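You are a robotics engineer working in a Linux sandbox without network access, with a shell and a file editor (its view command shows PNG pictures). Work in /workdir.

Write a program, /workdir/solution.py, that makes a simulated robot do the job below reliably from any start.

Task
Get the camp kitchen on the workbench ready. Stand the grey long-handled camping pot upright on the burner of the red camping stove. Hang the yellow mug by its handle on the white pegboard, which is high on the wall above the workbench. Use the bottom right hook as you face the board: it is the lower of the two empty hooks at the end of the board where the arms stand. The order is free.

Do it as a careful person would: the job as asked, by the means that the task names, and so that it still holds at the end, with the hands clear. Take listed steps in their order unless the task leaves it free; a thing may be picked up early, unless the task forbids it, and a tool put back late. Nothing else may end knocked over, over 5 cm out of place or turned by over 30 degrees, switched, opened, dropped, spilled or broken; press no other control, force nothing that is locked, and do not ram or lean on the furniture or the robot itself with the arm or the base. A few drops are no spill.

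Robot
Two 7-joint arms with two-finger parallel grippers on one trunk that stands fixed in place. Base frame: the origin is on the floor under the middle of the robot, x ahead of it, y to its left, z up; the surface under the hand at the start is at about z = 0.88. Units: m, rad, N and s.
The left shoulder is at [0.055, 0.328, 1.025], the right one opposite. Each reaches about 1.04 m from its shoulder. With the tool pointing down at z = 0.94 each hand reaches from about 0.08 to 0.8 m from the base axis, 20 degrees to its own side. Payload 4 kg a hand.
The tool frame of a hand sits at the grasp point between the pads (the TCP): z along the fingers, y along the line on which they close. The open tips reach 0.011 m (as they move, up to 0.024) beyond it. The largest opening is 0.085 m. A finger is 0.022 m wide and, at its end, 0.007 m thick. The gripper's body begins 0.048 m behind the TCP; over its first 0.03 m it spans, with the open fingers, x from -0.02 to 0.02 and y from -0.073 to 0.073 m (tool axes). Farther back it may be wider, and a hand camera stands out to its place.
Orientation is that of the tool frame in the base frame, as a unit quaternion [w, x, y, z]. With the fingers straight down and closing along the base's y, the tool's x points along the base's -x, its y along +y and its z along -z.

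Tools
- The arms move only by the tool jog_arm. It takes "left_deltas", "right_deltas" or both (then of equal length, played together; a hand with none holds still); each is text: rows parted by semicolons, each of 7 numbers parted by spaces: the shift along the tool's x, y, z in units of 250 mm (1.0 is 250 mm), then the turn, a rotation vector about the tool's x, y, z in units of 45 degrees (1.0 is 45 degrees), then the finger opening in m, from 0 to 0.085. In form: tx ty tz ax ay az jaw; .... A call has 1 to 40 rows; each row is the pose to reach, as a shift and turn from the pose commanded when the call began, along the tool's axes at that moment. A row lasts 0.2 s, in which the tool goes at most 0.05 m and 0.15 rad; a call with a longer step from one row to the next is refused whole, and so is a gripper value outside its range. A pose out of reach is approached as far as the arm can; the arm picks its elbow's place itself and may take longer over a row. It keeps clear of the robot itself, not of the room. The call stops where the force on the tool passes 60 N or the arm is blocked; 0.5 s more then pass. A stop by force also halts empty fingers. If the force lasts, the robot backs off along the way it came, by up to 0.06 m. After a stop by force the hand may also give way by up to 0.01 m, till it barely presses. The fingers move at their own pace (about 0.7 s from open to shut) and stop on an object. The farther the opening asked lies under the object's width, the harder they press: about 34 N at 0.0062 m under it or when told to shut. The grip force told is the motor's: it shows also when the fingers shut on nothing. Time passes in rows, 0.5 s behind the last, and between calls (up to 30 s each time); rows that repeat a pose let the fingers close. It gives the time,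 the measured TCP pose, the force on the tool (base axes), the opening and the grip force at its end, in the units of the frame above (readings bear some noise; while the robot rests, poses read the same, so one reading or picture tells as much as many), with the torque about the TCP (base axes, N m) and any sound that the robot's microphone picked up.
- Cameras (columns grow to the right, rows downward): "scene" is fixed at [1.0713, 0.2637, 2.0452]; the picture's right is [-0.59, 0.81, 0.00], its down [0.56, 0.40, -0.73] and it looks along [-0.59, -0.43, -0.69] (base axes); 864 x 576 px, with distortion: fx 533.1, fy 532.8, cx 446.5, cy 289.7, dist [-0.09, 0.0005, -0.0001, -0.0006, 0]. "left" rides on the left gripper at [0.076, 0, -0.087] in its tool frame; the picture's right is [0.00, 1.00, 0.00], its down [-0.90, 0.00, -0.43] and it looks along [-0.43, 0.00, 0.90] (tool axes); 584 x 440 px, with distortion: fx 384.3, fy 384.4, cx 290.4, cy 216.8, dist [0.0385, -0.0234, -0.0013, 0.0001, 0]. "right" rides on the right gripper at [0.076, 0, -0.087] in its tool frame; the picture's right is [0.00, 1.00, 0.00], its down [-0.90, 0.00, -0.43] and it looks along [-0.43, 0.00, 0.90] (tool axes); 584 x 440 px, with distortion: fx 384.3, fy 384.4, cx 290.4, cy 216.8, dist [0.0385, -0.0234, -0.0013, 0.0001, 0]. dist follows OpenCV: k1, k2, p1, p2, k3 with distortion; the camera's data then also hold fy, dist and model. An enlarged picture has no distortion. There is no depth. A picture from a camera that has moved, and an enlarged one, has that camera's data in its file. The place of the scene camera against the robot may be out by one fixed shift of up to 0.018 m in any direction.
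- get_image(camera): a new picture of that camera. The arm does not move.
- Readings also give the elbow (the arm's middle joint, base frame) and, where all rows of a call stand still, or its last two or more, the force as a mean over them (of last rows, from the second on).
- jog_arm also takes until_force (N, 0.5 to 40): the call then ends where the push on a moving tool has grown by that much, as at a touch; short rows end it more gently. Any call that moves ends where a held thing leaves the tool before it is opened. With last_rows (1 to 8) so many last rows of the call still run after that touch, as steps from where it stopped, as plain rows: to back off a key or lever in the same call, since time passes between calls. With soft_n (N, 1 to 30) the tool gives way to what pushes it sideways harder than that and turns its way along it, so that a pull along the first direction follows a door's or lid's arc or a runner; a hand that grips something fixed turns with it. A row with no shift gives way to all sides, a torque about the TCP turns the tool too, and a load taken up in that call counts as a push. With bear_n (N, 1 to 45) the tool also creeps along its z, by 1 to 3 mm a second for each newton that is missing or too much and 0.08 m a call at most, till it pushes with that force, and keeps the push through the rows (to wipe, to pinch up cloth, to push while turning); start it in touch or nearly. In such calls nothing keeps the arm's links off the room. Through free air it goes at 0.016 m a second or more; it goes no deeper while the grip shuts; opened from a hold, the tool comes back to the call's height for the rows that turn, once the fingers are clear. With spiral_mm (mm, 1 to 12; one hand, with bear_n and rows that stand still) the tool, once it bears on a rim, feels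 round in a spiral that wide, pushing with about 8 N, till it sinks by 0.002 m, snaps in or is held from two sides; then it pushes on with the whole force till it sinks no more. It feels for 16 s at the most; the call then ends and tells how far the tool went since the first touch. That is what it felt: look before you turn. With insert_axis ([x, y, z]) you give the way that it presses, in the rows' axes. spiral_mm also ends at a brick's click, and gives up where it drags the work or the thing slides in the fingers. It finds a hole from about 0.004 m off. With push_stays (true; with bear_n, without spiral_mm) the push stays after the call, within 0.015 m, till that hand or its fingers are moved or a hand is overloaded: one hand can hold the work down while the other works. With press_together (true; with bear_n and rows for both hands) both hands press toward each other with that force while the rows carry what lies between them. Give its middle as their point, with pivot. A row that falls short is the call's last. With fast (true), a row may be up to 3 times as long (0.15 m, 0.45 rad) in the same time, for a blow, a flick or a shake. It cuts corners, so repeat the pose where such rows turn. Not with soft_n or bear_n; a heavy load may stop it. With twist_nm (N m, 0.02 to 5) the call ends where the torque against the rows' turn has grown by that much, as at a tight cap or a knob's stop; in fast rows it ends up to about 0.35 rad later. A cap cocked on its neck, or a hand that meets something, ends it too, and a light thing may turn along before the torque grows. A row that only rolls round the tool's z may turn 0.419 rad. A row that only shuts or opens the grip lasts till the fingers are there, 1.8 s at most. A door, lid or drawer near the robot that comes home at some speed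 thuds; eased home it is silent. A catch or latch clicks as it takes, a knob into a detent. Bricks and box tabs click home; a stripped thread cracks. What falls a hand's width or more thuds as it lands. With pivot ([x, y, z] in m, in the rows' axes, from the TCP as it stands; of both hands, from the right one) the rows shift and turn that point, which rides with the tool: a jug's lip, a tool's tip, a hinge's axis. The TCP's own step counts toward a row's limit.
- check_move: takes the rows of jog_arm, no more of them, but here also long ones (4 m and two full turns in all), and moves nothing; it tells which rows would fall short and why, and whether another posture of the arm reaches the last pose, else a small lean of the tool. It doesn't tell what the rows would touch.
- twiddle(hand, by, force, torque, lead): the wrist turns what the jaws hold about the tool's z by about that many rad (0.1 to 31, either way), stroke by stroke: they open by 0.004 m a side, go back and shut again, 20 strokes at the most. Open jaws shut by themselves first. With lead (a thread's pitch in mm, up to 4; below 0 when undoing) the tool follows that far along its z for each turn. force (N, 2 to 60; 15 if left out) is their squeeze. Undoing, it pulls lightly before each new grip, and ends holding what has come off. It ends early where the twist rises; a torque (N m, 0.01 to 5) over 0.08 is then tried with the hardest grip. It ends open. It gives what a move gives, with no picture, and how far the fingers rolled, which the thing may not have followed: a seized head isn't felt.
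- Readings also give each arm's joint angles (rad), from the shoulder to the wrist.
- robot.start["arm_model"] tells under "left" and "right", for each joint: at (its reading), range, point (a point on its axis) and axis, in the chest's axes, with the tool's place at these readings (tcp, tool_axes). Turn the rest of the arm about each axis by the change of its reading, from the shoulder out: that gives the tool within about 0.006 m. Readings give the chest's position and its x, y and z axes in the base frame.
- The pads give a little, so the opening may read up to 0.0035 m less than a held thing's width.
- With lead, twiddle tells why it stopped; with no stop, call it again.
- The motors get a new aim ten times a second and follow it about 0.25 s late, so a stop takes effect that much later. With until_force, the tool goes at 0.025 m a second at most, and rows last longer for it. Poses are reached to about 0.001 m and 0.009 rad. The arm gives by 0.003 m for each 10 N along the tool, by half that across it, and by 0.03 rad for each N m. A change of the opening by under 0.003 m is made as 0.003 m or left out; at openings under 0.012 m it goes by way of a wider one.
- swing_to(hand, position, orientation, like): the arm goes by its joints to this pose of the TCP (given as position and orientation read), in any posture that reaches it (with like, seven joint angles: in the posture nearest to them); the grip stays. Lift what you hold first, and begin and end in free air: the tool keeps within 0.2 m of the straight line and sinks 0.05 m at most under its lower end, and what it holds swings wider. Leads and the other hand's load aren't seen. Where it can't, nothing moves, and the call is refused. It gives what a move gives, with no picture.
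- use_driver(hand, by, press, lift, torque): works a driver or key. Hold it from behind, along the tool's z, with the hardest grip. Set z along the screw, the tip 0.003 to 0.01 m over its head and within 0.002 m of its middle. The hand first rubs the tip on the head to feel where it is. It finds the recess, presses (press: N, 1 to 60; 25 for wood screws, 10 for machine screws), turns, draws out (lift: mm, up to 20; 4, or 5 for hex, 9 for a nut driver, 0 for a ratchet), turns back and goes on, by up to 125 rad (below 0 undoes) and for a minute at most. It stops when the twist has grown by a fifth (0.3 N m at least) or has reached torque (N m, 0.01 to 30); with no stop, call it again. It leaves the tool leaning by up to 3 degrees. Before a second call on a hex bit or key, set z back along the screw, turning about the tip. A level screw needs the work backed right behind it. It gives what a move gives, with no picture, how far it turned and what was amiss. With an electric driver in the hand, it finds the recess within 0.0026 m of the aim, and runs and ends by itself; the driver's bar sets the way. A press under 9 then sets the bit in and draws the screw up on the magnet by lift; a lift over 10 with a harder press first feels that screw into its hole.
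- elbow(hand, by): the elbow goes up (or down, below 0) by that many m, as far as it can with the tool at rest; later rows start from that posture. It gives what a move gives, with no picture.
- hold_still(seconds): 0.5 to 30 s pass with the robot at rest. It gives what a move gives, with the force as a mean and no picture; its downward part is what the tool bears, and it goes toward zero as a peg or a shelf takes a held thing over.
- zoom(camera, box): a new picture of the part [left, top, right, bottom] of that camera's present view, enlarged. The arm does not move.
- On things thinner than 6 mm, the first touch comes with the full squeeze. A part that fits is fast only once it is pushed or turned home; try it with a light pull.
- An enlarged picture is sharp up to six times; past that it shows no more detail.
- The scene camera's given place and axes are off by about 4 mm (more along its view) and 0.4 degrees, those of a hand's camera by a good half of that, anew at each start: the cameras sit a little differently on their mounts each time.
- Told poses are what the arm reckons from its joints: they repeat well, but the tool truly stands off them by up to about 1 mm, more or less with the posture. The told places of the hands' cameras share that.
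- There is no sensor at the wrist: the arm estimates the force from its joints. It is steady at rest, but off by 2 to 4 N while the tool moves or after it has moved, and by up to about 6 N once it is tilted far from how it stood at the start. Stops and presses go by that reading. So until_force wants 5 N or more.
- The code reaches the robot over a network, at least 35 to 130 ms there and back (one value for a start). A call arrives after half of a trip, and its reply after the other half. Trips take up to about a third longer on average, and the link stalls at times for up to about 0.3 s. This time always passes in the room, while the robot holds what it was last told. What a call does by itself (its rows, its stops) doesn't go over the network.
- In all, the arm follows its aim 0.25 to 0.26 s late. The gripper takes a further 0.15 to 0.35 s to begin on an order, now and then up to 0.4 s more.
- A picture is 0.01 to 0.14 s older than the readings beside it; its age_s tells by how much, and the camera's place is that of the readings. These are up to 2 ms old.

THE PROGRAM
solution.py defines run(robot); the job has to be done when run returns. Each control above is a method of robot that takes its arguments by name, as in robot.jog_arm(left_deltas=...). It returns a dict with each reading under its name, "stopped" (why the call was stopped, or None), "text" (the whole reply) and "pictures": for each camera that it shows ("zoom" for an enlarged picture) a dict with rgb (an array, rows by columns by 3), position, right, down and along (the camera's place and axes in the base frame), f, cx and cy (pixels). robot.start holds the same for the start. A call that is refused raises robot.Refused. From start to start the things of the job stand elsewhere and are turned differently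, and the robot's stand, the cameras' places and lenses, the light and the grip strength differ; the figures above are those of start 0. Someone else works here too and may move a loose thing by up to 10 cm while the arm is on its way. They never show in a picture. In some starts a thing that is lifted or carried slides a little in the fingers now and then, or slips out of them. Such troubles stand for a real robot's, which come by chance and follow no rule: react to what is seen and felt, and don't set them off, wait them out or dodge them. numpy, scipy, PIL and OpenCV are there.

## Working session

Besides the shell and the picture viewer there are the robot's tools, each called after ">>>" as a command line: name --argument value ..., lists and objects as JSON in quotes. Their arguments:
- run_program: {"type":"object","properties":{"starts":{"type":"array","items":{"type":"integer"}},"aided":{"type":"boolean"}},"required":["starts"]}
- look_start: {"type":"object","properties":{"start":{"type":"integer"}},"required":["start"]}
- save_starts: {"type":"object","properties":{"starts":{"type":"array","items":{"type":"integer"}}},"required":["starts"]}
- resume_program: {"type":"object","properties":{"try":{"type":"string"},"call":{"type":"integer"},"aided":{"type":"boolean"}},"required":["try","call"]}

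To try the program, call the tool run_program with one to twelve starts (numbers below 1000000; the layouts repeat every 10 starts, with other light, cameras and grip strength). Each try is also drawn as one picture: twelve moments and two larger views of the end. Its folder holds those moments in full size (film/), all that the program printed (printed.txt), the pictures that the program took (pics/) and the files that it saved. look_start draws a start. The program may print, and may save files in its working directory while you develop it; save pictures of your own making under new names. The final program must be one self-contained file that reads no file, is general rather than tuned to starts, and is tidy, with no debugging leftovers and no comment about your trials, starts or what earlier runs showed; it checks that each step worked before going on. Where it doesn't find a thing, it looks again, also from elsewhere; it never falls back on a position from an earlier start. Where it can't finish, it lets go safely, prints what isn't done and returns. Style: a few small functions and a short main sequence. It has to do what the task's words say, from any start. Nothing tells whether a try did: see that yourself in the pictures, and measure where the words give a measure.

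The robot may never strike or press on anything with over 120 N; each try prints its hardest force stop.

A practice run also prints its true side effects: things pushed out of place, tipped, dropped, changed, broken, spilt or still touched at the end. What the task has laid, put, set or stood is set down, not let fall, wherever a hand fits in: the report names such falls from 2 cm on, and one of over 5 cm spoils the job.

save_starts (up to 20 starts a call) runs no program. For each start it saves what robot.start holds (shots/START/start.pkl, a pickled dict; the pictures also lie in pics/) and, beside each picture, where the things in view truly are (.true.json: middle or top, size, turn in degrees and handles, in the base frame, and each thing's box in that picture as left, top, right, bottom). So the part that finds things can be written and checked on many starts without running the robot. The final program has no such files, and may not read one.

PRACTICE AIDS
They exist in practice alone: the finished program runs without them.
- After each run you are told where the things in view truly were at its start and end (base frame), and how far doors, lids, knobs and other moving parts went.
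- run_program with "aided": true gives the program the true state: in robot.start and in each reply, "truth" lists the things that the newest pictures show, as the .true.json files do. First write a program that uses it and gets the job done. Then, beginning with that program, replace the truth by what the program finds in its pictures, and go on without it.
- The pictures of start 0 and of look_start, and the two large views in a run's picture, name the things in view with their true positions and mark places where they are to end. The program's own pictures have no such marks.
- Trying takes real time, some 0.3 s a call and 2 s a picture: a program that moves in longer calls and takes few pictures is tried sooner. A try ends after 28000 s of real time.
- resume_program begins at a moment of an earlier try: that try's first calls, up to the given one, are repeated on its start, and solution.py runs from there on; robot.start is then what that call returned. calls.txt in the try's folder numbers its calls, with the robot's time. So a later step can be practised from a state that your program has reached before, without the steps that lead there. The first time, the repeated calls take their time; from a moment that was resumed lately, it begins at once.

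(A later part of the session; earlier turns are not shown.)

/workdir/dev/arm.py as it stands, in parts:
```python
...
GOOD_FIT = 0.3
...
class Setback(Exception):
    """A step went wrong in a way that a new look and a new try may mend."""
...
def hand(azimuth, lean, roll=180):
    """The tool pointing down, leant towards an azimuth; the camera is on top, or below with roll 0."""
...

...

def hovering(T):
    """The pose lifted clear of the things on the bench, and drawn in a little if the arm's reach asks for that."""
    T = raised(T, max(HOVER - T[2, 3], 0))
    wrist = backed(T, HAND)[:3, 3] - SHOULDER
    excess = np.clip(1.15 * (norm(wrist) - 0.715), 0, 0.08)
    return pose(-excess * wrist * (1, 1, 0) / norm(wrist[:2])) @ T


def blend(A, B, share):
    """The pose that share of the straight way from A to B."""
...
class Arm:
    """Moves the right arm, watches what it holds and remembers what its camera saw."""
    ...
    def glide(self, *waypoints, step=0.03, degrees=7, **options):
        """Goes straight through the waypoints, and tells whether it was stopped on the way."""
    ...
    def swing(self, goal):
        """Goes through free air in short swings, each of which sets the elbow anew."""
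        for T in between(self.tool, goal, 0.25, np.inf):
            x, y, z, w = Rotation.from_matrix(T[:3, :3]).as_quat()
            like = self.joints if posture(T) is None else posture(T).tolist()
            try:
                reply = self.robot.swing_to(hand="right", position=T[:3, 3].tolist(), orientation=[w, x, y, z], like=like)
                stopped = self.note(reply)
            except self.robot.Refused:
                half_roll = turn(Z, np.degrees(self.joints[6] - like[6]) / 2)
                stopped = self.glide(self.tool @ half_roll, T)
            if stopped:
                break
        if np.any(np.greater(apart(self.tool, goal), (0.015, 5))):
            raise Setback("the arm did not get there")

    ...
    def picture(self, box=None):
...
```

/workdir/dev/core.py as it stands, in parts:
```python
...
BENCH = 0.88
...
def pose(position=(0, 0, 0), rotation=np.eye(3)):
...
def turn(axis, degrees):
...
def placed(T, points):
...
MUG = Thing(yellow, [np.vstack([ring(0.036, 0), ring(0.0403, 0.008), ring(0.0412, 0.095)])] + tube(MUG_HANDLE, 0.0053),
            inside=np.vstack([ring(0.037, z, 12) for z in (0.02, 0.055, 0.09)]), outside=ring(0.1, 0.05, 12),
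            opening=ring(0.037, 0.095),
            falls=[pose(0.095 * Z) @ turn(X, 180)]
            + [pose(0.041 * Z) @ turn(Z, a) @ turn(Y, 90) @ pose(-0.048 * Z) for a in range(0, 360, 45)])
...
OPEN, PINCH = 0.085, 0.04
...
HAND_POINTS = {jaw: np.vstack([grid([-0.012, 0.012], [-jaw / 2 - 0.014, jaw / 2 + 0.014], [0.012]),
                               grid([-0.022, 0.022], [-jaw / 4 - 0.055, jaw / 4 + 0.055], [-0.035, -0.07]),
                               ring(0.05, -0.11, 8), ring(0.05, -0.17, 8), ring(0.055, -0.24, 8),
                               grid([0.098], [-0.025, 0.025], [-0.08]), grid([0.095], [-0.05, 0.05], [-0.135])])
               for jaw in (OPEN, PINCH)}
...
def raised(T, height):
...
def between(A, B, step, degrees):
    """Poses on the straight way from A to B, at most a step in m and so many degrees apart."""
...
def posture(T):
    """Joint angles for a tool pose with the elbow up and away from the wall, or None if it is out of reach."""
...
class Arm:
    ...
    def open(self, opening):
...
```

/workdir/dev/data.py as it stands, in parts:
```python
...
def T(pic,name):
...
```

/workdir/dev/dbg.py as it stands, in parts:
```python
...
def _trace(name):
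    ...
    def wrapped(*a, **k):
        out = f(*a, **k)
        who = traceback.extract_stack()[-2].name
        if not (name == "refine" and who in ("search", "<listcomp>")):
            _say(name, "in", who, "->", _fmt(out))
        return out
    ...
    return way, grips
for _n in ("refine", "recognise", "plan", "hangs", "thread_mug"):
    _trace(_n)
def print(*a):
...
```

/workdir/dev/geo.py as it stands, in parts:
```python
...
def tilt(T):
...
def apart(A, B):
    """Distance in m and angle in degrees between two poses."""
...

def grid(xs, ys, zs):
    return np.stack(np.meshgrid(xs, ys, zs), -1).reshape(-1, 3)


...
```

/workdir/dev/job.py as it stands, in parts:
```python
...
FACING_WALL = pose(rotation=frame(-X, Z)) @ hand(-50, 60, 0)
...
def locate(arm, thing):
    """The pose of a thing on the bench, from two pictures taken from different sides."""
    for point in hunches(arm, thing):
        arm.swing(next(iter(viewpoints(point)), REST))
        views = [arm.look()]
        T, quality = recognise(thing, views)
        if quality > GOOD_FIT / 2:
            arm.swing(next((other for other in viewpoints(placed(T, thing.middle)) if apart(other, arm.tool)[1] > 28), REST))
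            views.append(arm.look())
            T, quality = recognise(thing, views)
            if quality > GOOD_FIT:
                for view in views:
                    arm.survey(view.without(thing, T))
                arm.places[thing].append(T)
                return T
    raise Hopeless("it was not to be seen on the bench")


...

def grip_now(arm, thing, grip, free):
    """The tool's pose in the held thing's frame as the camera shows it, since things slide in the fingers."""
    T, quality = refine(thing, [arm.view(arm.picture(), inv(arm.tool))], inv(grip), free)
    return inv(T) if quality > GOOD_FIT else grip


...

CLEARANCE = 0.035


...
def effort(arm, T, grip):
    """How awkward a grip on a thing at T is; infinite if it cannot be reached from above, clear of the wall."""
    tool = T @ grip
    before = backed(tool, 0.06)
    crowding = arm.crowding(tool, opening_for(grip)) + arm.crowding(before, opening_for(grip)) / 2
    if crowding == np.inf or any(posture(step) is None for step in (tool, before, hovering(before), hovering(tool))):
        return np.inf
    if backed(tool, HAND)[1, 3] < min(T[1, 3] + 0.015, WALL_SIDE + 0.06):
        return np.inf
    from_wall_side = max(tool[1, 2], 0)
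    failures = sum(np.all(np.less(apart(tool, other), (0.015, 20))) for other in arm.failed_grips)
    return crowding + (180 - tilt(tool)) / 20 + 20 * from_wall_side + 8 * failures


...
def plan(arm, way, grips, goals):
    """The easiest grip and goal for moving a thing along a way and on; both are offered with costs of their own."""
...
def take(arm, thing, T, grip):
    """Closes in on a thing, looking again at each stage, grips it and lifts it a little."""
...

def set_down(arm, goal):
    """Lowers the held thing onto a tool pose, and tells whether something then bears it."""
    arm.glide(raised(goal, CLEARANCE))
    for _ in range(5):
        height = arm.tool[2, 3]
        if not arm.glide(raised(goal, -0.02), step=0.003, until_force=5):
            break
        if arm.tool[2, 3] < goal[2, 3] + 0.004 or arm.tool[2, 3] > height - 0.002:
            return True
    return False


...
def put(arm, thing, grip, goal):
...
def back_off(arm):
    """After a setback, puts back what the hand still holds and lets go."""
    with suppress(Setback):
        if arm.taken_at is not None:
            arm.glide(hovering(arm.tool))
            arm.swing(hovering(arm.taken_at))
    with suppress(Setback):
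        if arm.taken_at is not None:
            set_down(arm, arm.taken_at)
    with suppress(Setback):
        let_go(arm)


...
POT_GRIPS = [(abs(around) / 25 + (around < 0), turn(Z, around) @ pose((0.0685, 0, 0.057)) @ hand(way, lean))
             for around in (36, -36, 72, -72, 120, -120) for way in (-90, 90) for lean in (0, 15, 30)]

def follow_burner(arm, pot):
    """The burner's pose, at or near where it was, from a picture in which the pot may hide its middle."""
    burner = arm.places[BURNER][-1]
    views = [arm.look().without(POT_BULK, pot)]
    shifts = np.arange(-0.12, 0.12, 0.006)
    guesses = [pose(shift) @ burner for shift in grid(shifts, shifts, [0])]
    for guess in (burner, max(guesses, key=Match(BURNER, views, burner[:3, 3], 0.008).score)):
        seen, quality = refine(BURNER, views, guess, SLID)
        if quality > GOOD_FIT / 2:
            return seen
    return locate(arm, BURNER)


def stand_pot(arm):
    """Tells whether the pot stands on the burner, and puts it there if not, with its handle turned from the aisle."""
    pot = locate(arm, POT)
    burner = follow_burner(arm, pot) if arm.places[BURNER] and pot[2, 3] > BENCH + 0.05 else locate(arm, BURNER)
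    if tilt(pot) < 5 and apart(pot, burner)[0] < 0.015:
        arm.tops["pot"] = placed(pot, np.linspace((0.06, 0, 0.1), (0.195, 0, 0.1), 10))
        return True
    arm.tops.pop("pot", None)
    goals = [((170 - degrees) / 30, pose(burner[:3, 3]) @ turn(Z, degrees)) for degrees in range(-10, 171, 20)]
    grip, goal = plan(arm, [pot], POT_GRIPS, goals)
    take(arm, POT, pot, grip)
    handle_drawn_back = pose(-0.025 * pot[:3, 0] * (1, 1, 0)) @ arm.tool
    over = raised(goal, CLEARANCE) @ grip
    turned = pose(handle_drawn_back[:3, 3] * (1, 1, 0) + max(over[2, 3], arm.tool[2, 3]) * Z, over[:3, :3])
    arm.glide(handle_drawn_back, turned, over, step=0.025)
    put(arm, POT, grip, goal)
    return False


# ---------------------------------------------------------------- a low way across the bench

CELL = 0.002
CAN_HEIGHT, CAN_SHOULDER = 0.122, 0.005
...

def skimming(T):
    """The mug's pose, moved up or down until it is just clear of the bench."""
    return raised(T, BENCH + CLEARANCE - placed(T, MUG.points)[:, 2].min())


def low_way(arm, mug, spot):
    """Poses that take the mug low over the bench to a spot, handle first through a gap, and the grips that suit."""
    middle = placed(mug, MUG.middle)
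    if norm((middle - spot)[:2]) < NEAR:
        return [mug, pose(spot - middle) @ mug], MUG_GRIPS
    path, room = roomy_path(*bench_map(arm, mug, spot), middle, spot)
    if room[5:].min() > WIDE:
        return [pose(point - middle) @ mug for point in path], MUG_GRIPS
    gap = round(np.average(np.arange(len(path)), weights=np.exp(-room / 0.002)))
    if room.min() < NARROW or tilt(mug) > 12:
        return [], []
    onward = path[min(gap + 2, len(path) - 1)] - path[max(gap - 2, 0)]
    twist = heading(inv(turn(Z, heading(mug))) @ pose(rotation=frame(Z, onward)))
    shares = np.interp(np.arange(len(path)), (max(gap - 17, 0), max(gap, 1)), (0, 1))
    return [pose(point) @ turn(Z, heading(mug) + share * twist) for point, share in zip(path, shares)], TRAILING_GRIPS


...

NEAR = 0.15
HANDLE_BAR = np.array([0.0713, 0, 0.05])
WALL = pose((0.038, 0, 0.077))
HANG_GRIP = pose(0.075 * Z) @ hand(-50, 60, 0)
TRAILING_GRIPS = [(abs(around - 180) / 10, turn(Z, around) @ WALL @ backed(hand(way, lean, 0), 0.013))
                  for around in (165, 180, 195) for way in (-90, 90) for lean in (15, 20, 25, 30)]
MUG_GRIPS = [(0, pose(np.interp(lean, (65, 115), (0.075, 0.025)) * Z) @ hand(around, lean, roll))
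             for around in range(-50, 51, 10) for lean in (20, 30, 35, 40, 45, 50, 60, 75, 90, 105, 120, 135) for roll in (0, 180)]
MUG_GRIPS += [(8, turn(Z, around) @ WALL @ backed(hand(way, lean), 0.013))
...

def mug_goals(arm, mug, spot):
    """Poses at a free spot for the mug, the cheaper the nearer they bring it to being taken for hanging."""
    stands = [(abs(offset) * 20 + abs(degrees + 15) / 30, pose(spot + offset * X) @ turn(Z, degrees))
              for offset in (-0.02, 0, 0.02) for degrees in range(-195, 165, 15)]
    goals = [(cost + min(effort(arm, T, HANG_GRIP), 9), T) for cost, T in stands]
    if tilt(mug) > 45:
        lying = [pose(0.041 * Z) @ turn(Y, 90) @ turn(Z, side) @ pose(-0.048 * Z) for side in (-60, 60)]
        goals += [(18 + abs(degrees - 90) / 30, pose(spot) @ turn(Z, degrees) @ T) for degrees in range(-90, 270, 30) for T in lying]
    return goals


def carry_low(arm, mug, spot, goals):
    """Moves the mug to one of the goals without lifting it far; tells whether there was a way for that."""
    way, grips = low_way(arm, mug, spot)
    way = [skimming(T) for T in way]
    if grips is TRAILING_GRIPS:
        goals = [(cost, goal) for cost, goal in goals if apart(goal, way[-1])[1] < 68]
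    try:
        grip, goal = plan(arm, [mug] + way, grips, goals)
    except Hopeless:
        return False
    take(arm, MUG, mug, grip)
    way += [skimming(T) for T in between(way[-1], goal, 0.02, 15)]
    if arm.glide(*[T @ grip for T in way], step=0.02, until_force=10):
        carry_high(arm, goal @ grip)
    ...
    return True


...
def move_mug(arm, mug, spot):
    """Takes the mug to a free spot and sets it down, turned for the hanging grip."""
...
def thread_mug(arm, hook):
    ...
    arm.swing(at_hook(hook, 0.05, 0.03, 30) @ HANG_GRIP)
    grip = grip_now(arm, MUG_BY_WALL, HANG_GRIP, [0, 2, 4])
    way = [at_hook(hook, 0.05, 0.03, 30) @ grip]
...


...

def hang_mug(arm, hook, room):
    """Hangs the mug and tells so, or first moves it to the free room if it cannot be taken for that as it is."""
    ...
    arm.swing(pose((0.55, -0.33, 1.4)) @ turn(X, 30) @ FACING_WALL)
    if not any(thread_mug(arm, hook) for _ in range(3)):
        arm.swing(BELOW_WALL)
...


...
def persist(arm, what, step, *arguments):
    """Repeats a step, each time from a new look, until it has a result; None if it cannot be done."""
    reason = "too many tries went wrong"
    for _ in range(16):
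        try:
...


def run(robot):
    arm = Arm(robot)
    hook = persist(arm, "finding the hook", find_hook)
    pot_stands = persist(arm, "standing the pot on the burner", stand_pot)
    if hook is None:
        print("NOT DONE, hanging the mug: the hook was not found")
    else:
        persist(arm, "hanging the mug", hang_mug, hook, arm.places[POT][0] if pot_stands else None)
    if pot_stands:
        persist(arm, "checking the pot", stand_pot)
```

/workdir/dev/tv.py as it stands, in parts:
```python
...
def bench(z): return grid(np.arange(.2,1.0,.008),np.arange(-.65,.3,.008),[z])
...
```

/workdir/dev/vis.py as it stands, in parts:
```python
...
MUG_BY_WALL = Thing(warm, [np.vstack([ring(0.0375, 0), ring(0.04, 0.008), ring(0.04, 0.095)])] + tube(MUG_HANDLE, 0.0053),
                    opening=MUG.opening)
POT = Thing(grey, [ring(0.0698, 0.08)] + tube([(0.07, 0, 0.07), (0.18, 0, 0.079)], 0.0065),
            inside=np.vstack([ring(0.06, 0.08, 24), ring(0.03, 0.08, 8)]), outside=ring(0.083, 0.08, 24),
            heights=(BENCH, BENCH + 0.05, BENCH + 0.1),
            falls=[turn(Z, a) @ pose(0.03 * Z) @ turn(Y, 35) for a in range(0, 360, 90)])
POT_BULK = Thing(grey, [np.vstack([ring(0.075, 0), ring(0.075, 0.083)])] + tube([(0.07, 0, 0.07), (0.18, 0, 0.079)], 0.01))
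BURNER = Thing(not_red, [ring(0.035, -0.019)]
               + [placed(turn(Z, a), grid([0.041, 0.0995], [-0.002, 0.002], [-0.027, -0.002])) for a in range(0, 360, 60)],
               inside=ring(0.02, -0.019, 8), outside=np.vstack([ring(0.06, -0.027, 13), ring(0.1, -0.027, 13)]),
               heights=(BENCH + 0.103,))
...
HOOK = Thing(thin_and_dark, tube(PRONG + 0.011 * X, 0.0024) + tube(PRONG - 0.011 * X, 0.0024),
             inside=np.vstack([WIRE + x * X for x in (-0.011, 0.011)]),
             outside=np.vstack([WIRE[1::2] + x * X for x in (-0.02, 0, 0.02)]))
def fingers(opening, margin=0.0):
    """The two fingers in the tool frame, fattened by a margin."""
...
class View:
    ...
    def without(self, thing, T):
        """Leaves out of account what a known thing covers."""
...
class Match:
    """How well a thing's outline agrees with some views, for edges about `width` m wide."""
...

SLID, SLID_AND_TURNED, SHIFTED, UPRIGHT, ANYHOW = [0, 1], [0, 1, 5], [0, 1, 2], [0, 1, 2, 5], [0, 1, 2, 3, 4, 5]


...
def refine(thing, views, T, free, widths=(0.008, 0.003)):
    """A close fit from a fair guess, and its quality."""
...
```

View /tmp/a.png

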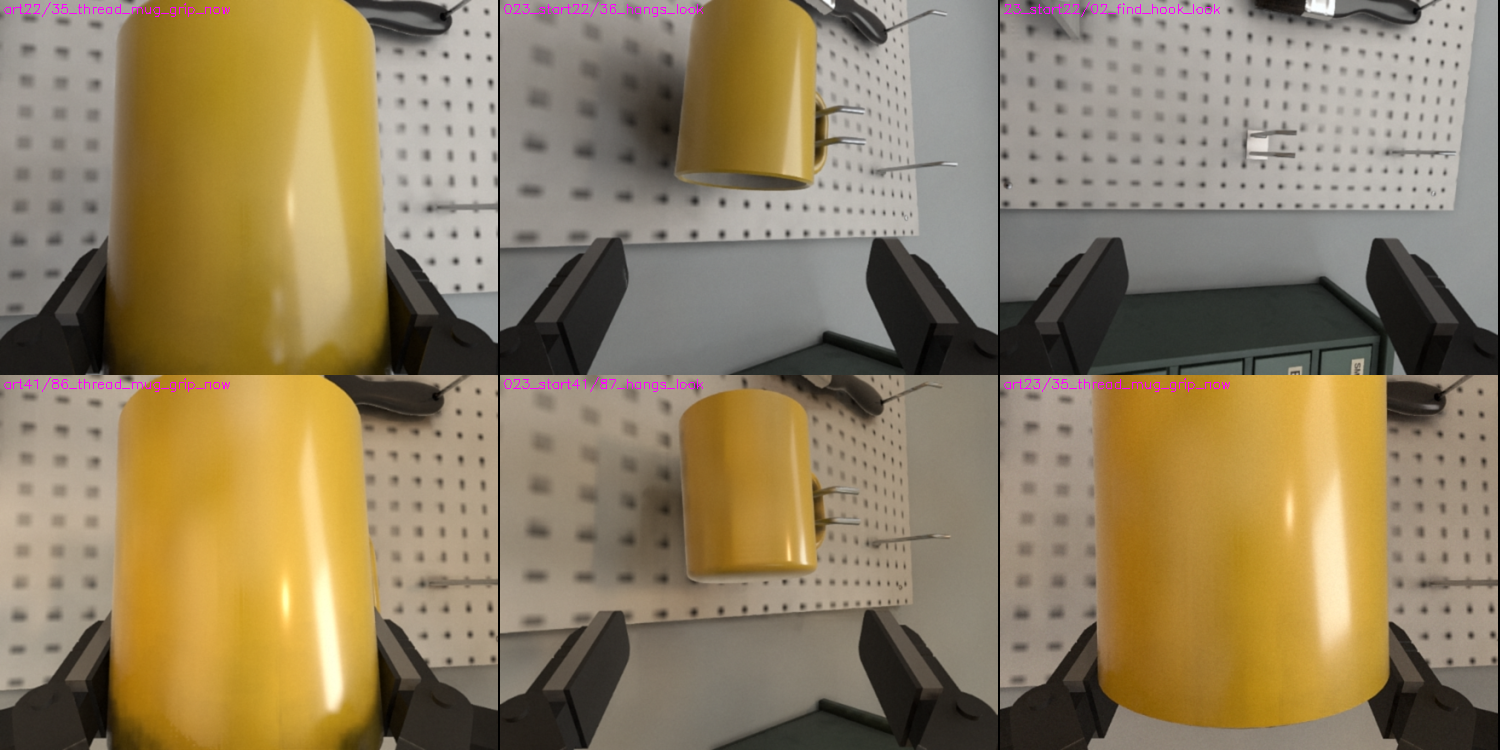

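```bash
cd /workdir; cat > dev/t24.py <<'E'
exec(open('/workdir/dev/tj.py').read())
bulk=np.vstack([HAND_POINTS[OPEN], placed(inv(HANG_GRIP), MUG.points)])
def skim(T): return raised(T, BENCH+CLEARANCE-placed(T,bulk)[:,2].min())
for name,(dx,dy) in dict(l0=(0,0),l2=(0,-.05),l3=(.05,0),l5=(.05,-.1)).items():
    spot=np.array([.402+dx,-.14+dy,BENCH])
    for yaw in (0,15,30):
        C=turn(Z,yaw)@turn(X,30)@FACING_WALL
        way=[skim(T) for T in between(pose(spot)@turn(Z,-15)@HANG_GRIP,pose(spot)@C,0.02,15)]
        qs=[posture(T) for T in way]
        P=np.vstack([placed(T,bulk) for T in way]); P=P[P[:,2]<1.01]
        print(name,yaw,len(way),'z',[round(T[2,3]-BENCH,3) for T in way[::2]+way[-1:]],'none',sum(q is None for q in qs),qs[-1], 'x',P[:,0].min().round(3)-dx,P[:,0].max().round(3)-dx,'y',(P[:,1].min()-dy).round(3))
E
python3 dev/t24.py | sed 's/np.float64//g'
```

```text
l0 0 7 z [(0.116), (0.116), (0.118), (0.125), (0.125)] none 0 [-1.44 -1.27 -2.22  1.69  0.61  1.42 -0.62] x 0.221 0.485 y -0.182
l0 15 7 z [(0.116), (0.116), (0.111), (0.125), (0.125)] none 0 [-1.29 -1.24 -2.21  1.93  0.75  1.16 -0.8 ] x 0.191 0.487 y -0.185
l0 30 7 z [(0.116), (0.116), (0.109), (0.125), (0.125)] none 0 [-1.17 -1.23 -2.22  2.17  1.01  0.94 -1.11] x 0.168 0.488 y -0.186
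l2 0 7 z [(0.116), (0.116), (0.118), (0.125), (0.125)] none 0 [-1.45 -1.25 -2.22  1.85  0.65  1.29 -0.71] x 0.221 0.485 y -0.182
l2 15 7 z [(0.116), (0.116), (0.111), (0.125), (0.125)] none 0 [-1.3  -1.23 -2.21  2.09  0.82  1.05 -0.93] x 0.191 0.487 y -0.185
l2 30 7 z [(0.116), (0.116), (0.109), (0.125), (0.125)] none 0 [-1.2  -1.24 -2.23  2.33  1.14  0.86 -1.31] x 0.168 0.488 y -0.186
l3 0 7 z [(0.116), (0.116), (0.118), (0.125), (0.125)] none 0 [-1.56 -1.28 -2.23  1.6   0.66  1.39 -0.6 ] x 0.22100000000000003 0.48500000000000004 y -0.182
l3 15 7 z [(0.116), (0.116), (0.111), (0.125), (0.125)] none 0 [-1.41 -1.25 -2.22  1.87  0.83  1.13 -0.82] x 0.191 0.48700000000000004 y -0.185
l3 30 7 z [(0.116), (0.116), (0.109), (0.125), (0.125)] none 0 [-1.31 -1.23 -2.22  2.13  1.14  0.92 -1.17] x 0.16799999999999998 0.48800000000000004 y -0.186
l5 0 7 z [(0.116), (0.116), (0.118), (0.125), (0.125)] none 0 [-1.59 -1.24 -2.21  1.91  0.78  1.15 -0.81] x 0.22100000000000003 0.48500000000000004 y -0.182
l5 15 7 z [(0.116), (0.116), (0.111), (0.125), (0.125)] none 0 [-1.47 -1.23 -2.22  2.16  1.05  0.93 -1.13] x 0.191 0.48700000000000004 y -0.185
l5 30 7 z [(0.116), (0.116), (0.109), (0.125), (0.125)] none 0 [-1.43 -1.26 -2.24  2.41  1.5   0.84 -1.67] x 0.16799999999999998 0.48800000000000004 y -0.186
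```

```bash
cd /workdir; cp -r dev/geo.py dev/vis.py dev/arm.py dev/job.py /tmp/; mkdir -p dev/old2; cp dev/geo.py dev/vis.py dev/arm.py dev/job.py dev/old2/; python3 - <<'E'
import re
def sub(f,a,b):
    s=open(f).read(); assert s.count(a)==1,(f,a,s.count(a)); open(f,'w').write(s.replace(a,b))
G,V,A,J=['/workdir/dev/%s.py'%n for n in('geo','vis','arm','job')]
sub(G,'''def grid(xs''','''def alike(A, B, distance, degrees):
    return np.all(np.less(apart(A, B), (distance, degrees)))


def grid(xs''')
sub(V,'''SLID, SLID_AND_TURNED, SHIFTED, UPRIGHT, ANYHOW = [0, 1], [0, 1, 5], [0, 1, 2], [0, 1, 2, 5], [0, 1, 2, 3, 4, 5]''',
'''SLID, SLID_AND_TURNED, SHIFTED, UPRIGHT, ANYHOW = [0, 1], [0, 1, 5], [0, 1, 2], [0, 1, 2, 5], [0, 1, 2, 3, 4, 5]
BETWEEN_PADS = [0, 2, 4]''')
sub(A,'''        if np.any(np.greater(apart(self.tool, goal), (0.015, 5))):''','''        if not alike(self.tool, goal, 0.015, 5):''')
sub(A,'''def hovering(T):''','''def skimming(T, points, clearance):
    """The pose moved up or down until the lowest of some points in its frame is so far above the bench."""
    return raised(T, BENCH + clearance - placed(T, points)[:, 2].min())


def hovering(T):''')
sub(J,'''    failures = sum(np.all(np.less(apart(tool, other), (0.015, 20))) for other in arm.failed_grips)''','''    failures = sum(alike(tool, other, 0.015, 20) for other in arm.failed_grips)''')
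sub(J,'''            if quality > GOOD_FIT:
                for view in views:
                    arm.survey''','''            if quality > GOOD_FIT:
                if placed(T, thing.points)[:, 2].min() < BENCH:
                    T = refine(thing, views, skimming(T, thing.points, 0), SLID)[0]
                for view in views:
                    arm.survey''')
sub(J,'''def grip_now(arm, thing, grip, free):
    """The tool's pose in the held thing's frame as the camera shows it, since things slide in the fingers."""
    T, quality = refine(thing, [arm.view(arm.picture(), inv(arm.tool))], inv(grip), free)
    return inv(T) if quality > GOOD_FIT else grip
''','''def grip_now(arm, thing, grip):
    """The tool's pose in the held thing's frame as the camera shows it, since things slide in the fingers."""
    views = [arm.view(arm.picture(), inv(arm.tool))]
    fits = [refine(thing, views, inv(raised(grip, slide)), BETWEEN_PADS) for slide in (0, 0.02)]
    T, quality = max(fits, key=lambda fit: fit[1])
    return inv(T) if quality > GOOD_FIT else grip
''')
sub(J,'''def set_down(arm, goal):''','''def carry(arm, grip, *stations, **options):
    """Takes the held thing straight through these poses of its own, and tells whether it was stopped."""
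    legs = zip((arm.tool @ inv(grip),) + stations, stations)
    return arm.glide(*[T @ grip for A, B in legs for T in between(A, B, 0.02, 6.5)], **options)


def check_grip(arm, thing, grip):
    if not alike(grip_now(arm, thing, grip), grip, 0.012, 15):
        raise Setback("it slid in the fingers")


def set_down(arm, goal):''')
sub(J,'''        if arm.taken_at is not None:
            arm.glide(hovering(arm.tool))
''','''        if arm.taken_at is not None and norm((arm.tool - arm.taken_at)[:2, 3]) > NEAR:
            arm.glide(hovering(arm.tool))
''')
sub(J,'CLEARANCE = 0.035\n','CLEARANCE, NEAR = 0.035, 0.15\n')
sub(J,'NEAR = 0.15\nHANDLE_BAR','HANDLE_BAR')
s=open(J).read()
a=s.index('def follow_burner'); b=s.index('# ---------------------------------------------------------------- a low way')
s=s[:a]+'''def follow_burner(arm, pot):
    """The burner's pose, at or near where it was, from the last two views, in which the pot hides most of it."""
    burner = arm.places[BURNER][-1]
    views = [view.without(POT_BULK, pot) for view, _ in arm.surveys[-2:]]
    seen, quality = refine(BURNER, views, burner, SLID_AND_TURNED)
    if quality < GOOD_FIT / 2:
        shifts = np.arange(-0.11, 0.11, 0.008)
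        guesses = [pose(shift) @ burner @ turn(Z, degrees) for shift in grid(shifts, shifts, [0]) for degrees in (-20, 0, 20)]
        seen, quality = refine(BURNER, views, max(guesses, key=Match(BURNER, views, burner[:3, 3], 0.01).score), SLID_AND_TURNED)
    arm.places[BURNER].append(seen if quality > GOOD_FIT / 2 else burner)
    return arm.places[BURNER][-1]


def stand_pot(arm):
    """Tells whether the pot stands on the burner, and puts it there if not, with its handle turned from the aisle."""
    pot = locate(arm, POT)
    burner = follow_burner(arm, pot) if arm.places[BURNER] and pot[2, 3] > BENCH + 0.05 else locate(arm, BURNER)
    if tilt(pot) < 5 and apart(pot, burner)[0] < 0.015:
        arm.tops["pot"] = placed(pot, np.linspace((0.06, 0, 0.1), (0.195, 0, 0.1), 10))
        return True
    arm.tops.pop("pot", None)
    goals = [((170 - degrees) / 30, pose(burner[:3, 3]) @ turn(Z, degrees)) for degrees in range(-10, 171, 20)]
    grip, goal = plan(arm, [pot], POT_GRIPS, goals)
    take(arm, POT, pot, grip)
    drawn_back = pose(-0.025 * pot[:3, 0] * (1, 1, 0)) @ arm.tool @ inv(grip)
    over = raised(goal, CLEARANCE)
    half_turned = pose(drawn_back[:3, 3], blend(drawn_back, over, 0.5)[:3, :3])
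    carry(arm, grip, drawn_back, raised(half_turned, max(over[2, 3] - drawn_back[2, 3], 0)))
    check_grip(arm, POT, grip)
    carry(arm, grip, over)
    put(arm, POT, grip, goal)
    return False


'''+s[b:]
a=s.index('def skimming(T):'); b=s.index('def low_way')
s=s[:a]+s[b:]
open(J,'w').write(s)
sub(J,'''    way = [skimming(T) for T in way]''','''    way = [skimming(T, MUG.points, CLEARANCE) for T in way]''')
sub(J,'''    way += [skimming(T) for T in between(way[-1], goal, 0.02, 15)]''','''    way += [skimming(T, MUG.points, CLEARANCE) for T in between(way[-1], goal, 0.02, 15)]''')
sub(J,'''def mug_goals(arm, mug, spot):
    """Poses at a free spot for the mug, the cheaper the nearer they bring it to being taken for hanging."""
    stands = [(abs(offset) * 20 + abs(degrees + 15) / 30, pose(spot + offset * X) @ turn(Z, degrees))
              for offset in (-0.02, 0, 0.02) for degrees in range(-195, 165, 15)]
    goals = [(cost + min(effort(arm, T, HANG_GRIP), 9), T) for cost, T in stands]
''','''def mug_goals(mug, spot):
    """Poses at a free spot for the mug, the cheaper the nearer they bring it to being ready for hanging."""
    goals = [(abs(offset) * 20 + abs(degrees) / 30 + 5 * (abs(degrees) > 15), pose(spot + offset * X) @ READY @ turn(Z, degrees))
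             for offset in (-0.02, 0, 0.02) for degrees in range(-180, 180, 15)]
''')
sub(J,'mug_goals(arm, mug, spot)\n    if not','mug_goals(mug, spot)\n    if not')
sub(J,'(18 + abs(degrees - 90) / 30','(14 + abs(degrees - 90) / 30')
sub(J,'''HANG_GRIP = pose(0.075 * Z) @ hand(-50, 60, 0)
''','''HANG_GRIP = pose(0.075 * Z) @ hand(-50, 60, 0)
READY = turn(Z, -15)
CRADLE = turn(X, 30) @ FACING_WALL
HAND_AND_MUG = np.vstack([HAND_POINTS[OPEN], placed(inv(HANG_GRIP), MUG.points)])
''')
sub(J,'grip_now(arm, MUG_BY_WALL, HANG_GRIP, [0, 2, 4])','grip_now(arm, MUG_BY_WALL, HANG_GRIP)')
s=open(J).read()
a=s.index('def hang_mug'); b=s.index('    if not any(thread_mug')
s=s[:a]+'''def cradle_mug(arm, mug, spot):
    """Takes the mug and turns it on its side just over the bench, so that it goes up resting on the lower finger."""
    take(arm, MUG, mug, HANG_GRIP)
    arm.glide(*[skimming(T, HAND_AND_MUG, CLEARANCE) for T in between(arm.tool, pose(spot) @ CRADLE, 0.02, 6.5)])
    check_grip(arm, MUG, HANG_GRIP)
    arm.glide(hovering(arm.tool))
    arm.swing(pose((0.55, -0.33, 1.4)) @ CRADLE)


def hang_mug(arm, hook, spot):
    """Hangs the mug and tells so, or first moves it to a free spot if it does not stand ready there."""
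    mug = locate(arm, MUG)
    if not alike(mug, pose(spot) @ READY, 0.05, 25):
        move_mug(arm, mug, spot)
        return False
    cradle_mug(arm, mug, spot)
'''+s[b:]
a=s.index('def run(robot)')
s=s[:a]+'''def run(robot):
    arm = Arm(robot)
    hook = persist(arm, "finding the hook", find_hook)
    pot_stands = persist(arm, "standing the pot on the burner", stand_pot)
    if hook is None or not pot_stands:
        print("NOT DONE, hanging the mug: that needs the hook, and the room where the pot stood")
        return
    spot = arm.places[POT][0][:3, 3] * (1, 1, 0) + 0.03 * X + BENCH * Z
    persist(arm, "hanging the mug", hang_mug, hook, spot)
    persist(arm, "checking the pot", stand_pot)
'''
s=s.replace('for _ in range(16):','for _ in range(25):')
open(J,'w').write(s)
sub('/workdir/dev/dbg.py','for _n in ("refine", "recognise", "plan", "hangs", "thread_mug"):','for _n in ("refine", "recognise", "plan", "hangs", "thread_mug", "grip_now"):')
sub('/workdir/dev/dbg.py','''        if not (name == "refine" and who in ("search", "<listcomp>")):''','''        if not (name == "refine" and (who == "search" or who == "<listcomp>" and a[0] is HOOK)):''')
E
sh dev/build.sh; cat dev/t22.py
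```

```text
953 core.py
# synthetic lying mugs round the spot: is the planned grip free of the true obstacles, and how many moves are needed?
exec(open('/workdir/dev/tj.py').read())
import time
d='/workdir/runs/022_start22'; o=np.array([0,-.05,0]); a=FakeArm(d).upto(42)
POTYAW=float(sys.argv[2]) if len(sys.argv)>2 else 170
pot=pose(o+(.515,-.41,.983))@turn(Z,POTYAW)
a.tops['pot']=placed(pot, np.linspace((0.06, 0, 0.1), (0.195, 0, 0.1), 10))
a.tops['cans']=np.vstack([ring(r,0,10)+o+c for r in (.012,.025) for c in ((.58,-.16,1.002),(.58,-.08,1.002))])
def dist(P):
    P=P-o; out={}
    def box(lo,hi): return norm(np.maximum(np.maximum(np.array(lo)-P,P-hi),0),axis=1).min()
    out['stove']=box((.305,-.54,.88),(.635,-.28,.957)); out['knob']=box((.34,-.28,.903),(.37,-.26,.933))
    out['can']=min(np.hypot(np.maximum(norm(P[:,:2]-c,axis=1)-.033,0),np.maximum(P[:,2]-1.002,0)).min() for c in ((.58,-.16),(.58,-.08)))
    H=placed(pot,np.linspace((.07,0,.07),(.18,0,.079),12))-o
    out['handle']=max(norm(P[:,None]-H,axis=2).min()-.007,0)
    return out
L=np.linspace
def dense(jaw):
    return np.vstack([grid([-.011,0,.011],[s*(jaw/2+w) for s in (1,-1) for w in (0,.008 )],L(-.02,.011,4)),grid([-.014,.014],[s*(jaw/2+w) for s in (1,-1) for w in (.012,.03)],[-.03,-.045]),grid([-.02,0,.02],L(-.073,.073,9),L(-.048,-.08,3))]+[ring(.045,z,16) for z in L(-.09,-.3,12)]+[grid(L(.05,.095,3),L(-.025,.025,4),L(-.08,-.135,4)),grid([.095],L(-.05,.05,6),[-.135])])
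def worst(T,grip):
    g=T@grip; D=dense(opening_for(grip)); P=np.vstack([placed(S,D) for S in (g,backed(g,.03),backed(g,.06),raised(backed(g,.06),.04),raised(g,.035))])
    return min(dist(P).items(),key=lambda kv:kv[1])
rng=np.random.default_rng(1); spot=o+(.401,-.139,.88); n=0; bad=0; steps=[]
while n<int(sys.argv[1]):
    az=rng.uniform(0,360); r=rng.uniform(.03,.12); side=rng.choice([-60,60])
    if rng.random()<.4: az=rng.uniform(200,340); r=rng.uniform(.08,.12)
    mid=spot+r*turn(Z,az)[:3,0]+.041*Z
    T=pose(mid)@turn(Z,az+rng.normal(0,50))@turn(Y,90)@turn(Z,side)@pose(-.048*Z)
    if min(dist(placed(T,MUG.points)).values())<1e-4 or mid[1]-o[1]>-.03: continue
    n+=1; line='%2d mid %s az %4.0f side %3d:'%(n,(mid-o)[:2],np.degrees(np.arctan2(T[1,2],T[0,2])),side); t=time.time(); flag=False
    for k in range(5):
        if effort(a,T,HANG_GRIP)<=9 and norm(T[:3,3]-spot)<NEAR: w=worst(T,HANG_GRIP); line+=' hang'; break
        way=[skimming(S) for S in low_way(a,T,spot)[0]]
        try: grip,goal=plan(a,[T]+way,MUG_GRIPS,mug_goals(a,T,spot))
        except Hopeless: line+=' HOPELESS'; flag=True; break
        w=worst(T,grip); w2=worst(goal,grip)
        line+=' [z%.0f lean%.0f tilt%.0f e%.0f %s %.0f]->(y%.0f t%.0f)'%(grip[2,3]*1000,180-tilt(grip),180-tilt(T@grip),effort(a,T,grip),w[0],w[1]*1000,heading(goal),tilt(goal))
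        flag|=w[1]<.002 or w2[1]<.002; T=goal
    steps.append(k); bad+=flag
    if flag or k>3 or n<6: print('BAD' if flag else '   ',line,'%.0fs'%(time.time()-t))
print(bad,n,np.bincount(steps))
```

>>> run_program --starts '[41,33,22]' --aided true

```text
start 41: the program ran to its end; ended at 495 s after 218 calls; force stops 0; side effects: none; picture: runs/024_start41/film.png
truly, at the start (base frame, m): camping pot middle [0.424, -0.12, 0.923], turned 110.0 degrees; butane table stove trivet top [0.515, -0.41, 0.983], turned 180.0 degrees; mug middle [0.78, -0.139, 0.936], turned -90.0 degrees; bottom right pegboard hook top [0.632, -0.571, 1.553], turned 180.0 degrees; butane table stove knob middle [0.355, -0.271, 0.918], turned to 0.0 degrees (shut 0.0, open 180.0); butane canister middle [0.353, -0.41, 0.922], turned 180.0 degrees; butane table stove canister lock middle [0.333, -0.472, 0.936], slid to 0.0 (shut 0.0, open 0.016); butane table stove middle [0.47, -0.41, 0.931], turned 180.0 degrees; chalk drawer middle [0.384, -0.562, 1.278], slid to 0.0 (shut 0.0, open 0.105); felt pads drawer middle [0.281, -0.562, 1.278], slid to 0.0 (shut 0.0, open 0.105); eyelets drawer middle [0.384, -0.562, 1.346], slid to 0.0 (shut 0.0, open 0.105); rivets drawer middle [0.281, -0.562, 1.346], slid to 0.0 (shut 0.0, open 0.105); empty seltzer can middle [0.58, -0.16, 0.941], turned -20.0 degrees; shims drawer middle [0.178, -0.562, 1.278], slid to 0.0 (shut 0.0, open 0.105); fuses drawer middle [0.384, -0.562, 1.414], slid to 0.0 (shut 0.0, open 0.105); cotters drawer middle [0.178, -0.562, 1.346], slid to 0.0 (shut 0.0, open 0.105)
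truly, at the end (base frame, m): camping pot middle [0.458, -0.397, 1.026], turned -100.0 degrees; butane table stove trivet top [0.515, -0.41, 0.983], turned 180.0 degrees; mug middle [0.637, -0.564, 1.509], turned -153.0 degrees; bottom right pegboard hook top [0.632, -0.571, 1.553], turned 180.0 degrees; chalk drawer middle [0.384, -0.562, 1.278], slid to 0.0 (shut 0.0, open 0.105); eyelets drawer middle [0.384, -0.562, 1.346], slid to 0.0 (shut 0.0, open 0.105); fuses drawer middle [0.384, -0.562, 1.414], slid to 0.0 (shut 0.0, open 0.105); felt pads drawer middle [0.281, -0.562, 1.278], slid to 0.0 (shut 0.0, open 0.105); rivets drawer middle [0.281, -0.562, 1.346], slid to 0.0 (shut 0.0, open 0.105); can crusher lever middle [0.731, -0.329, 1.231], turned to 88.0 degrees (shut 0.0, open 88.0); wire nuts drawer middle [0.281, -0.562, 1.414], slid to 0.0 (shut 0.0, open 0.105); screws drawer middle [0.384, -0.562, 1.482], slid to 0.0 (shut 0.0, open 0.105); shims drawer middle [0.178, -0.562, 1.278], slid to 0.0 (shut 0.0, open 0.105); anchors drawer middle [0.281, -0.562, 1.482], slid to 0.0 (shut 0.0, open 0.105); cotters drawer middle [0.178, -0.562, 1.346], slid to 0.0 (shut 0.0, open 0.105); butane table stove middle [0.47, -0.41, 0.931], turned 180.0 degrees
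truly, parts that move: butane table stove knob turns from 0 (shut) to 180 (open) degrees: 0 at the start, 0 to 0 on the way, 0 at the end; butane table stove canister lock slides from 0 (shut) to 16 (open) mm: 0 at the start, 0 to 0 on the way, 0 at the end; chalk drawer slides from 0 (shut) to 105 (open) mm: 0 at the start, 0 to 0 on the way, 0 at the end; felt pads drawer slides from 0 (shut) to 105 (open) mm: 0 at the start, 0 to 0 on the way, 0 at the end; eyelets drawer slides from 0 (shut) to 105 (open) mm: 0 at the start, 0 to 0 on the way, 0 at the end; rivets drawer slides from 0 (shut) to 105 (open) mm: 0 at the start, 0 to 0 on the way, 0 at the end; shims drawer slides from 0 (shut) to 105 (open) mm: 0 at the start, 0 to 0 on the way, 0 at the end; fuses drawer slides from 0 (shut) to 105 (open) mm: 0 at the start, 0 to 0 on the way, 0 at the end
Setback, standing the pot on the burner: it slid in the fingers
Setback, standing the pot on the burner: it slid in the fingers
Setback, standing the pot on the burner: it slid in the fingers

start 33: the program ran to its end; ended at 311 s after 137 calls; force stops 0; side effects: none; picture: runs/024_start33/film.png
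truly, at the start (base frame, m): camping pot middle [0.474, -0.12, 0.923], turned 110.0 degrees; butane table stove trivet top [0.565, -0.41, 0.983], turned 180.0 degrees; mug middle [0.83, -0.139, 0.936], turned -90.0 degrees; bottom right pegboard hook top [0.682, -0.571, 1.553], turned 180.0 degrees; butane table stove knob middle [0.405, -0.271, 0.918], turned to 0.0 degrees (shut 0.0, open 180.0); butane canister middle [0.403, -0.41, 0.922], turned 180.0 degrees; butane table stove canister lock middle [0.383, -0.472, 0.936], slid to 0.0 (shut 0.0, open 0.016); felt pads drawer middle [0.331, -0.562, 1.278], slid to 0.0 (shut 0.0, open 0.105); chalk drawer middle [0.434, -0.562, 1.278], slid to 0.0 (shut 0.0, open 0.105); butane table stove middle [0.52, -0.41, 0.931], turned 180.0 degrees; shims drawer middle [0.228, -0.562, 1.278], slid to 0.0 (shut 0.0, open 0.105); rivets drawer middle [0.331, -0.562, 1.346], slid to 0.0 (shut 0.0, open 0.105); eyelets drawer middle [0.434, -0.562, 1.346], slid to 0.0 (shut 0.0, open 0.105); cotters drawer middle [0.228, -0.562, 1.346], slid to 0.0 (shut 0.0, open 0.105); empty seltzer can middle [0.63, -0.16, 0.941], turned -20.0 degrees; wire nuts drawer middle [0.331, -0.562, 1.414], slid to 0.0 (shut 0.0, open 0.105)
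truly, at the end (base frame, m): camping pot middle [0.504, -0.397, 1.026], turned -100.0 degrees; butane table stove trivet top [0.565, -0.41, 0.983], turned 180.0 degrees; mug middle [0.686, -0.564, 1.509], turned -157.0 degrees; bottom right pegboard hook top [0.682, -0.571, 1.553], turned 180.0 degrees; can crusher lever middle [0.781, -0.329, 1.231], turned to 88.0 degrees (shut 0.0, open 88.0); chalk drawer middle [0.434, -0.562, 1.278], slid to 0.0 (shut 0.0, open 0.105); eyelets drawer middle [0.434, -0.562, 1.346], slid to 0.0 (shut 0.0, open 0.105); fuses drawer middle [0.434, -0.562, 1.414], slid to 0.0 (shut 0.0, open 0.105); felt pads drawer middle [0.331, -0.562, 1.278], slid to 0.0 (shut 0.0, open 0.105); can crusher ram middle [0.8, -0.25, 1.108], slid to 0.115 (shut 0.0, open 0.115); rivets drawer middle [0.331, -0.562, 1.346], slid to 0.0 (shut 0.0, open 0.105); screws drawer middle [0.434, -0.562, 1.482], slid to 0.0 (shut 0.0, open 0.105); wire nuts drawer middle [0.331, -0.562, 1.414], slid to 0.0 (shut 0.0, open 0.105); butane table stove middle [0.52, -0.41, 0.931], turned 180.0 degrees; braces drawer middle [0.434, -0.562, 1.55], slid to 0.0 (shut 0.0, open 0.105); anchors drawer middle [0.331, -0.562, 1.482], slid to 0.0 (shut 0.0, open 0.105)
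truly, parts that move: butane table stove knob turns from 0 (shut) to 180 (open) degrees: 0 at the start, 0 to 0 on the way, 0 at the end; butane table stove canister lock slides from 0 (shut) to 16 (open) mm: 0 at the start, 0 to 0 on the way, 0 at the end; felt pads drawer slides from 0 (shut) to 105 (open) mm: 0 at the start, 0 to 0 on the way, 0 at the end; chalk drawer slides from 0 (shut) to 105 (open) mm: 0 at the start, 0 to 0 on the way, 0 at the end; shims drawer slides from 0 (shut) to 105 (open) mm: 0 at the start, 0 to 0 on the way, 0 at the end; rivets drawer slides from 0 (shut) to 105 (open) mm: 0 at the start, 0 to 0 on the way, 0 at the end; eyelets drawer slides from 0 (shut) to 105 (open) mm: 0 at the start, 0 to 0 on the way, 0 at the end; cotters drawer slides from 0 (shut) to 105 (open) mm: 0 at the start, 0 to 0 on the way, 0 at the end

start 22: the program ran to its end; ended at 393 s after 158 calls; force stops 0; side effects: none; picture: runs/024_start22/film.png
truly, at the start (base frame, m): camping pot middle [0.424, -0.17, 0.923], turned 110.0 degrees; butane table stove trivet top [0.515, -0.46, 0.983], turned 180.0 degrees; mug middle [0.78, -0.189, 0.936], turned -90.0 degrees; bottom right pegboard hook top [0.632, -0.621, 1.553], turned 180.0 degrees; butane table stove knob middle [0.355, -0.321, 0.918], turned to 0.0 degrees (shut 0.0, open 180.0); butane canister middle [0.353, -0.46, 0.922], turned 180.0 degrees; butane table stove canister lock middle [0.333, -0.522, 0.936], slid to 0.0 (shut 0.0, open 0.016); butane table stove middle [0.47, -0.46, 0.931], turned 180.0 degrees; empty seltzer can middle [0.58, -0.21, 0.941], turned -20.0 degrees; chalk drawer middle [0.384, -0.612, 1.278], slid to 0.0 (shut 0.0, open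 0.105); felt pads drawer middle [0.281, -0.612, 1.278], slid to 0.0 (shut 0.0, open 0.105); empty seltzer can middle [0.58, -0.13, 0.941], turned -90.0 degrees; eyelets drawer middle [0.384, -0.612, 1.346], slid to 0.0 (shut 0.0, open 0.105); rivets drawer middle [0.281, -0.612, 1.346], slid to 0.0 (shut 0.0, open 0.105); shims drawer middle [0.178, -0.612, 1.278], slid to 0.0 (shut 0.0, open 0.105); can crusher lever middle [0.731, -0.379, 1.231], turned to 88.0 degrees (shut 0.0, open 88.0)
truly, at the end (base frame, m): camping pot middle [0.473, -0.417, 1.026], turned -140.0 degrees; butane table stove trivet top [0.515, -0.46, 0.983], turned 180.0 degrees; mug middle [0.637, -0.61, 1.509], turned -111.0 degrees; bottom right pegboard hook top [0.632, -0.621, 1.553], turned 180.0 degrees; chalk drawer middle [0.384, -0.612, 1.278], slid to 0.0 (shut 0.0, open 0.105); felt pads drawer middle [0.281, -0.612, 1.278], slid to 0.0 (shut 0.0, open 0.105); eyelets drawer middle [0.384, -0.612, 1.346], slid to 0.0 (shut 0.0, open 0.105); rivets drawer middle [0.281, -0.612, 1.346], slid to 0.0 (shut 0.0, open 0.105); fuses drawer middle [0.384, -0.612, 1.414], slid to 0.0 (shut 0.0, open 0.105); butane table stove knob middle [0.355, -0.321, 0.918], turned to 0.0 degrees (shut 0.0, open 180.0); butane canister middle [0.353, -0.46, 0.922], turned 180.0 degrees; shims drawer middle [0.178, -0.612, 1.278], slid to 0.0 (shut 0.0, open 0.105); wire nuts drawer middle [0.281, -0.612, 1.414], slid to 0.0 (shut 0.0, open 0.105); butane table stove canister lock middle [0.333, -0.522, 0.936], slid to 0.0 (shut 0.0, open 0.016); butane table stove middle [0.47, -0.46, 0.931], turned 180.0 degrees; cotters drawer middle [0.178, -0.612, 1.346], slid to 0.0 (shut 0.0, open 0.105)
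truly, parts that move: butane table stove knob turns from 0 (shut) to 180 (open) degrees: 0 at the start, 0 to 0 on the way, 0 at the end; butane table stove canister lock slides from 0 (shut) to 16 (open) mm: 0 at the start, 0 to 0 on the way, 0 at the end; chalk drawer slides from 0 (shut) to 105 (open) mm: 0 at the start, 0 to 0 on the way, 0 at the end; felt pads drawer slides from 0 (shut) to 105 (open) mm: 0 at the start, 0 to 0 on the way, 0 at the end; eyelets drawer slides from 0 (shut) to 105 (open) mm: 0 at the start, 0 to 0 on the way, 0 at the end; rivets drawer slides from 0 (shut) to 105 (open) mm: 0 at the start, 0 to 0 on the way, 0 at the end; shims drawer slides from 0 (shut) to 105 (open) mm: 0 at the start, 0 to 0 on the way, 0 at the end; can crusher lever turns from 0 (shut) to 88 (open) degrees: 88 at the start, 88 to 88 on the way, 88 at the end
Setback, hanging the mug: it is not where it was
```

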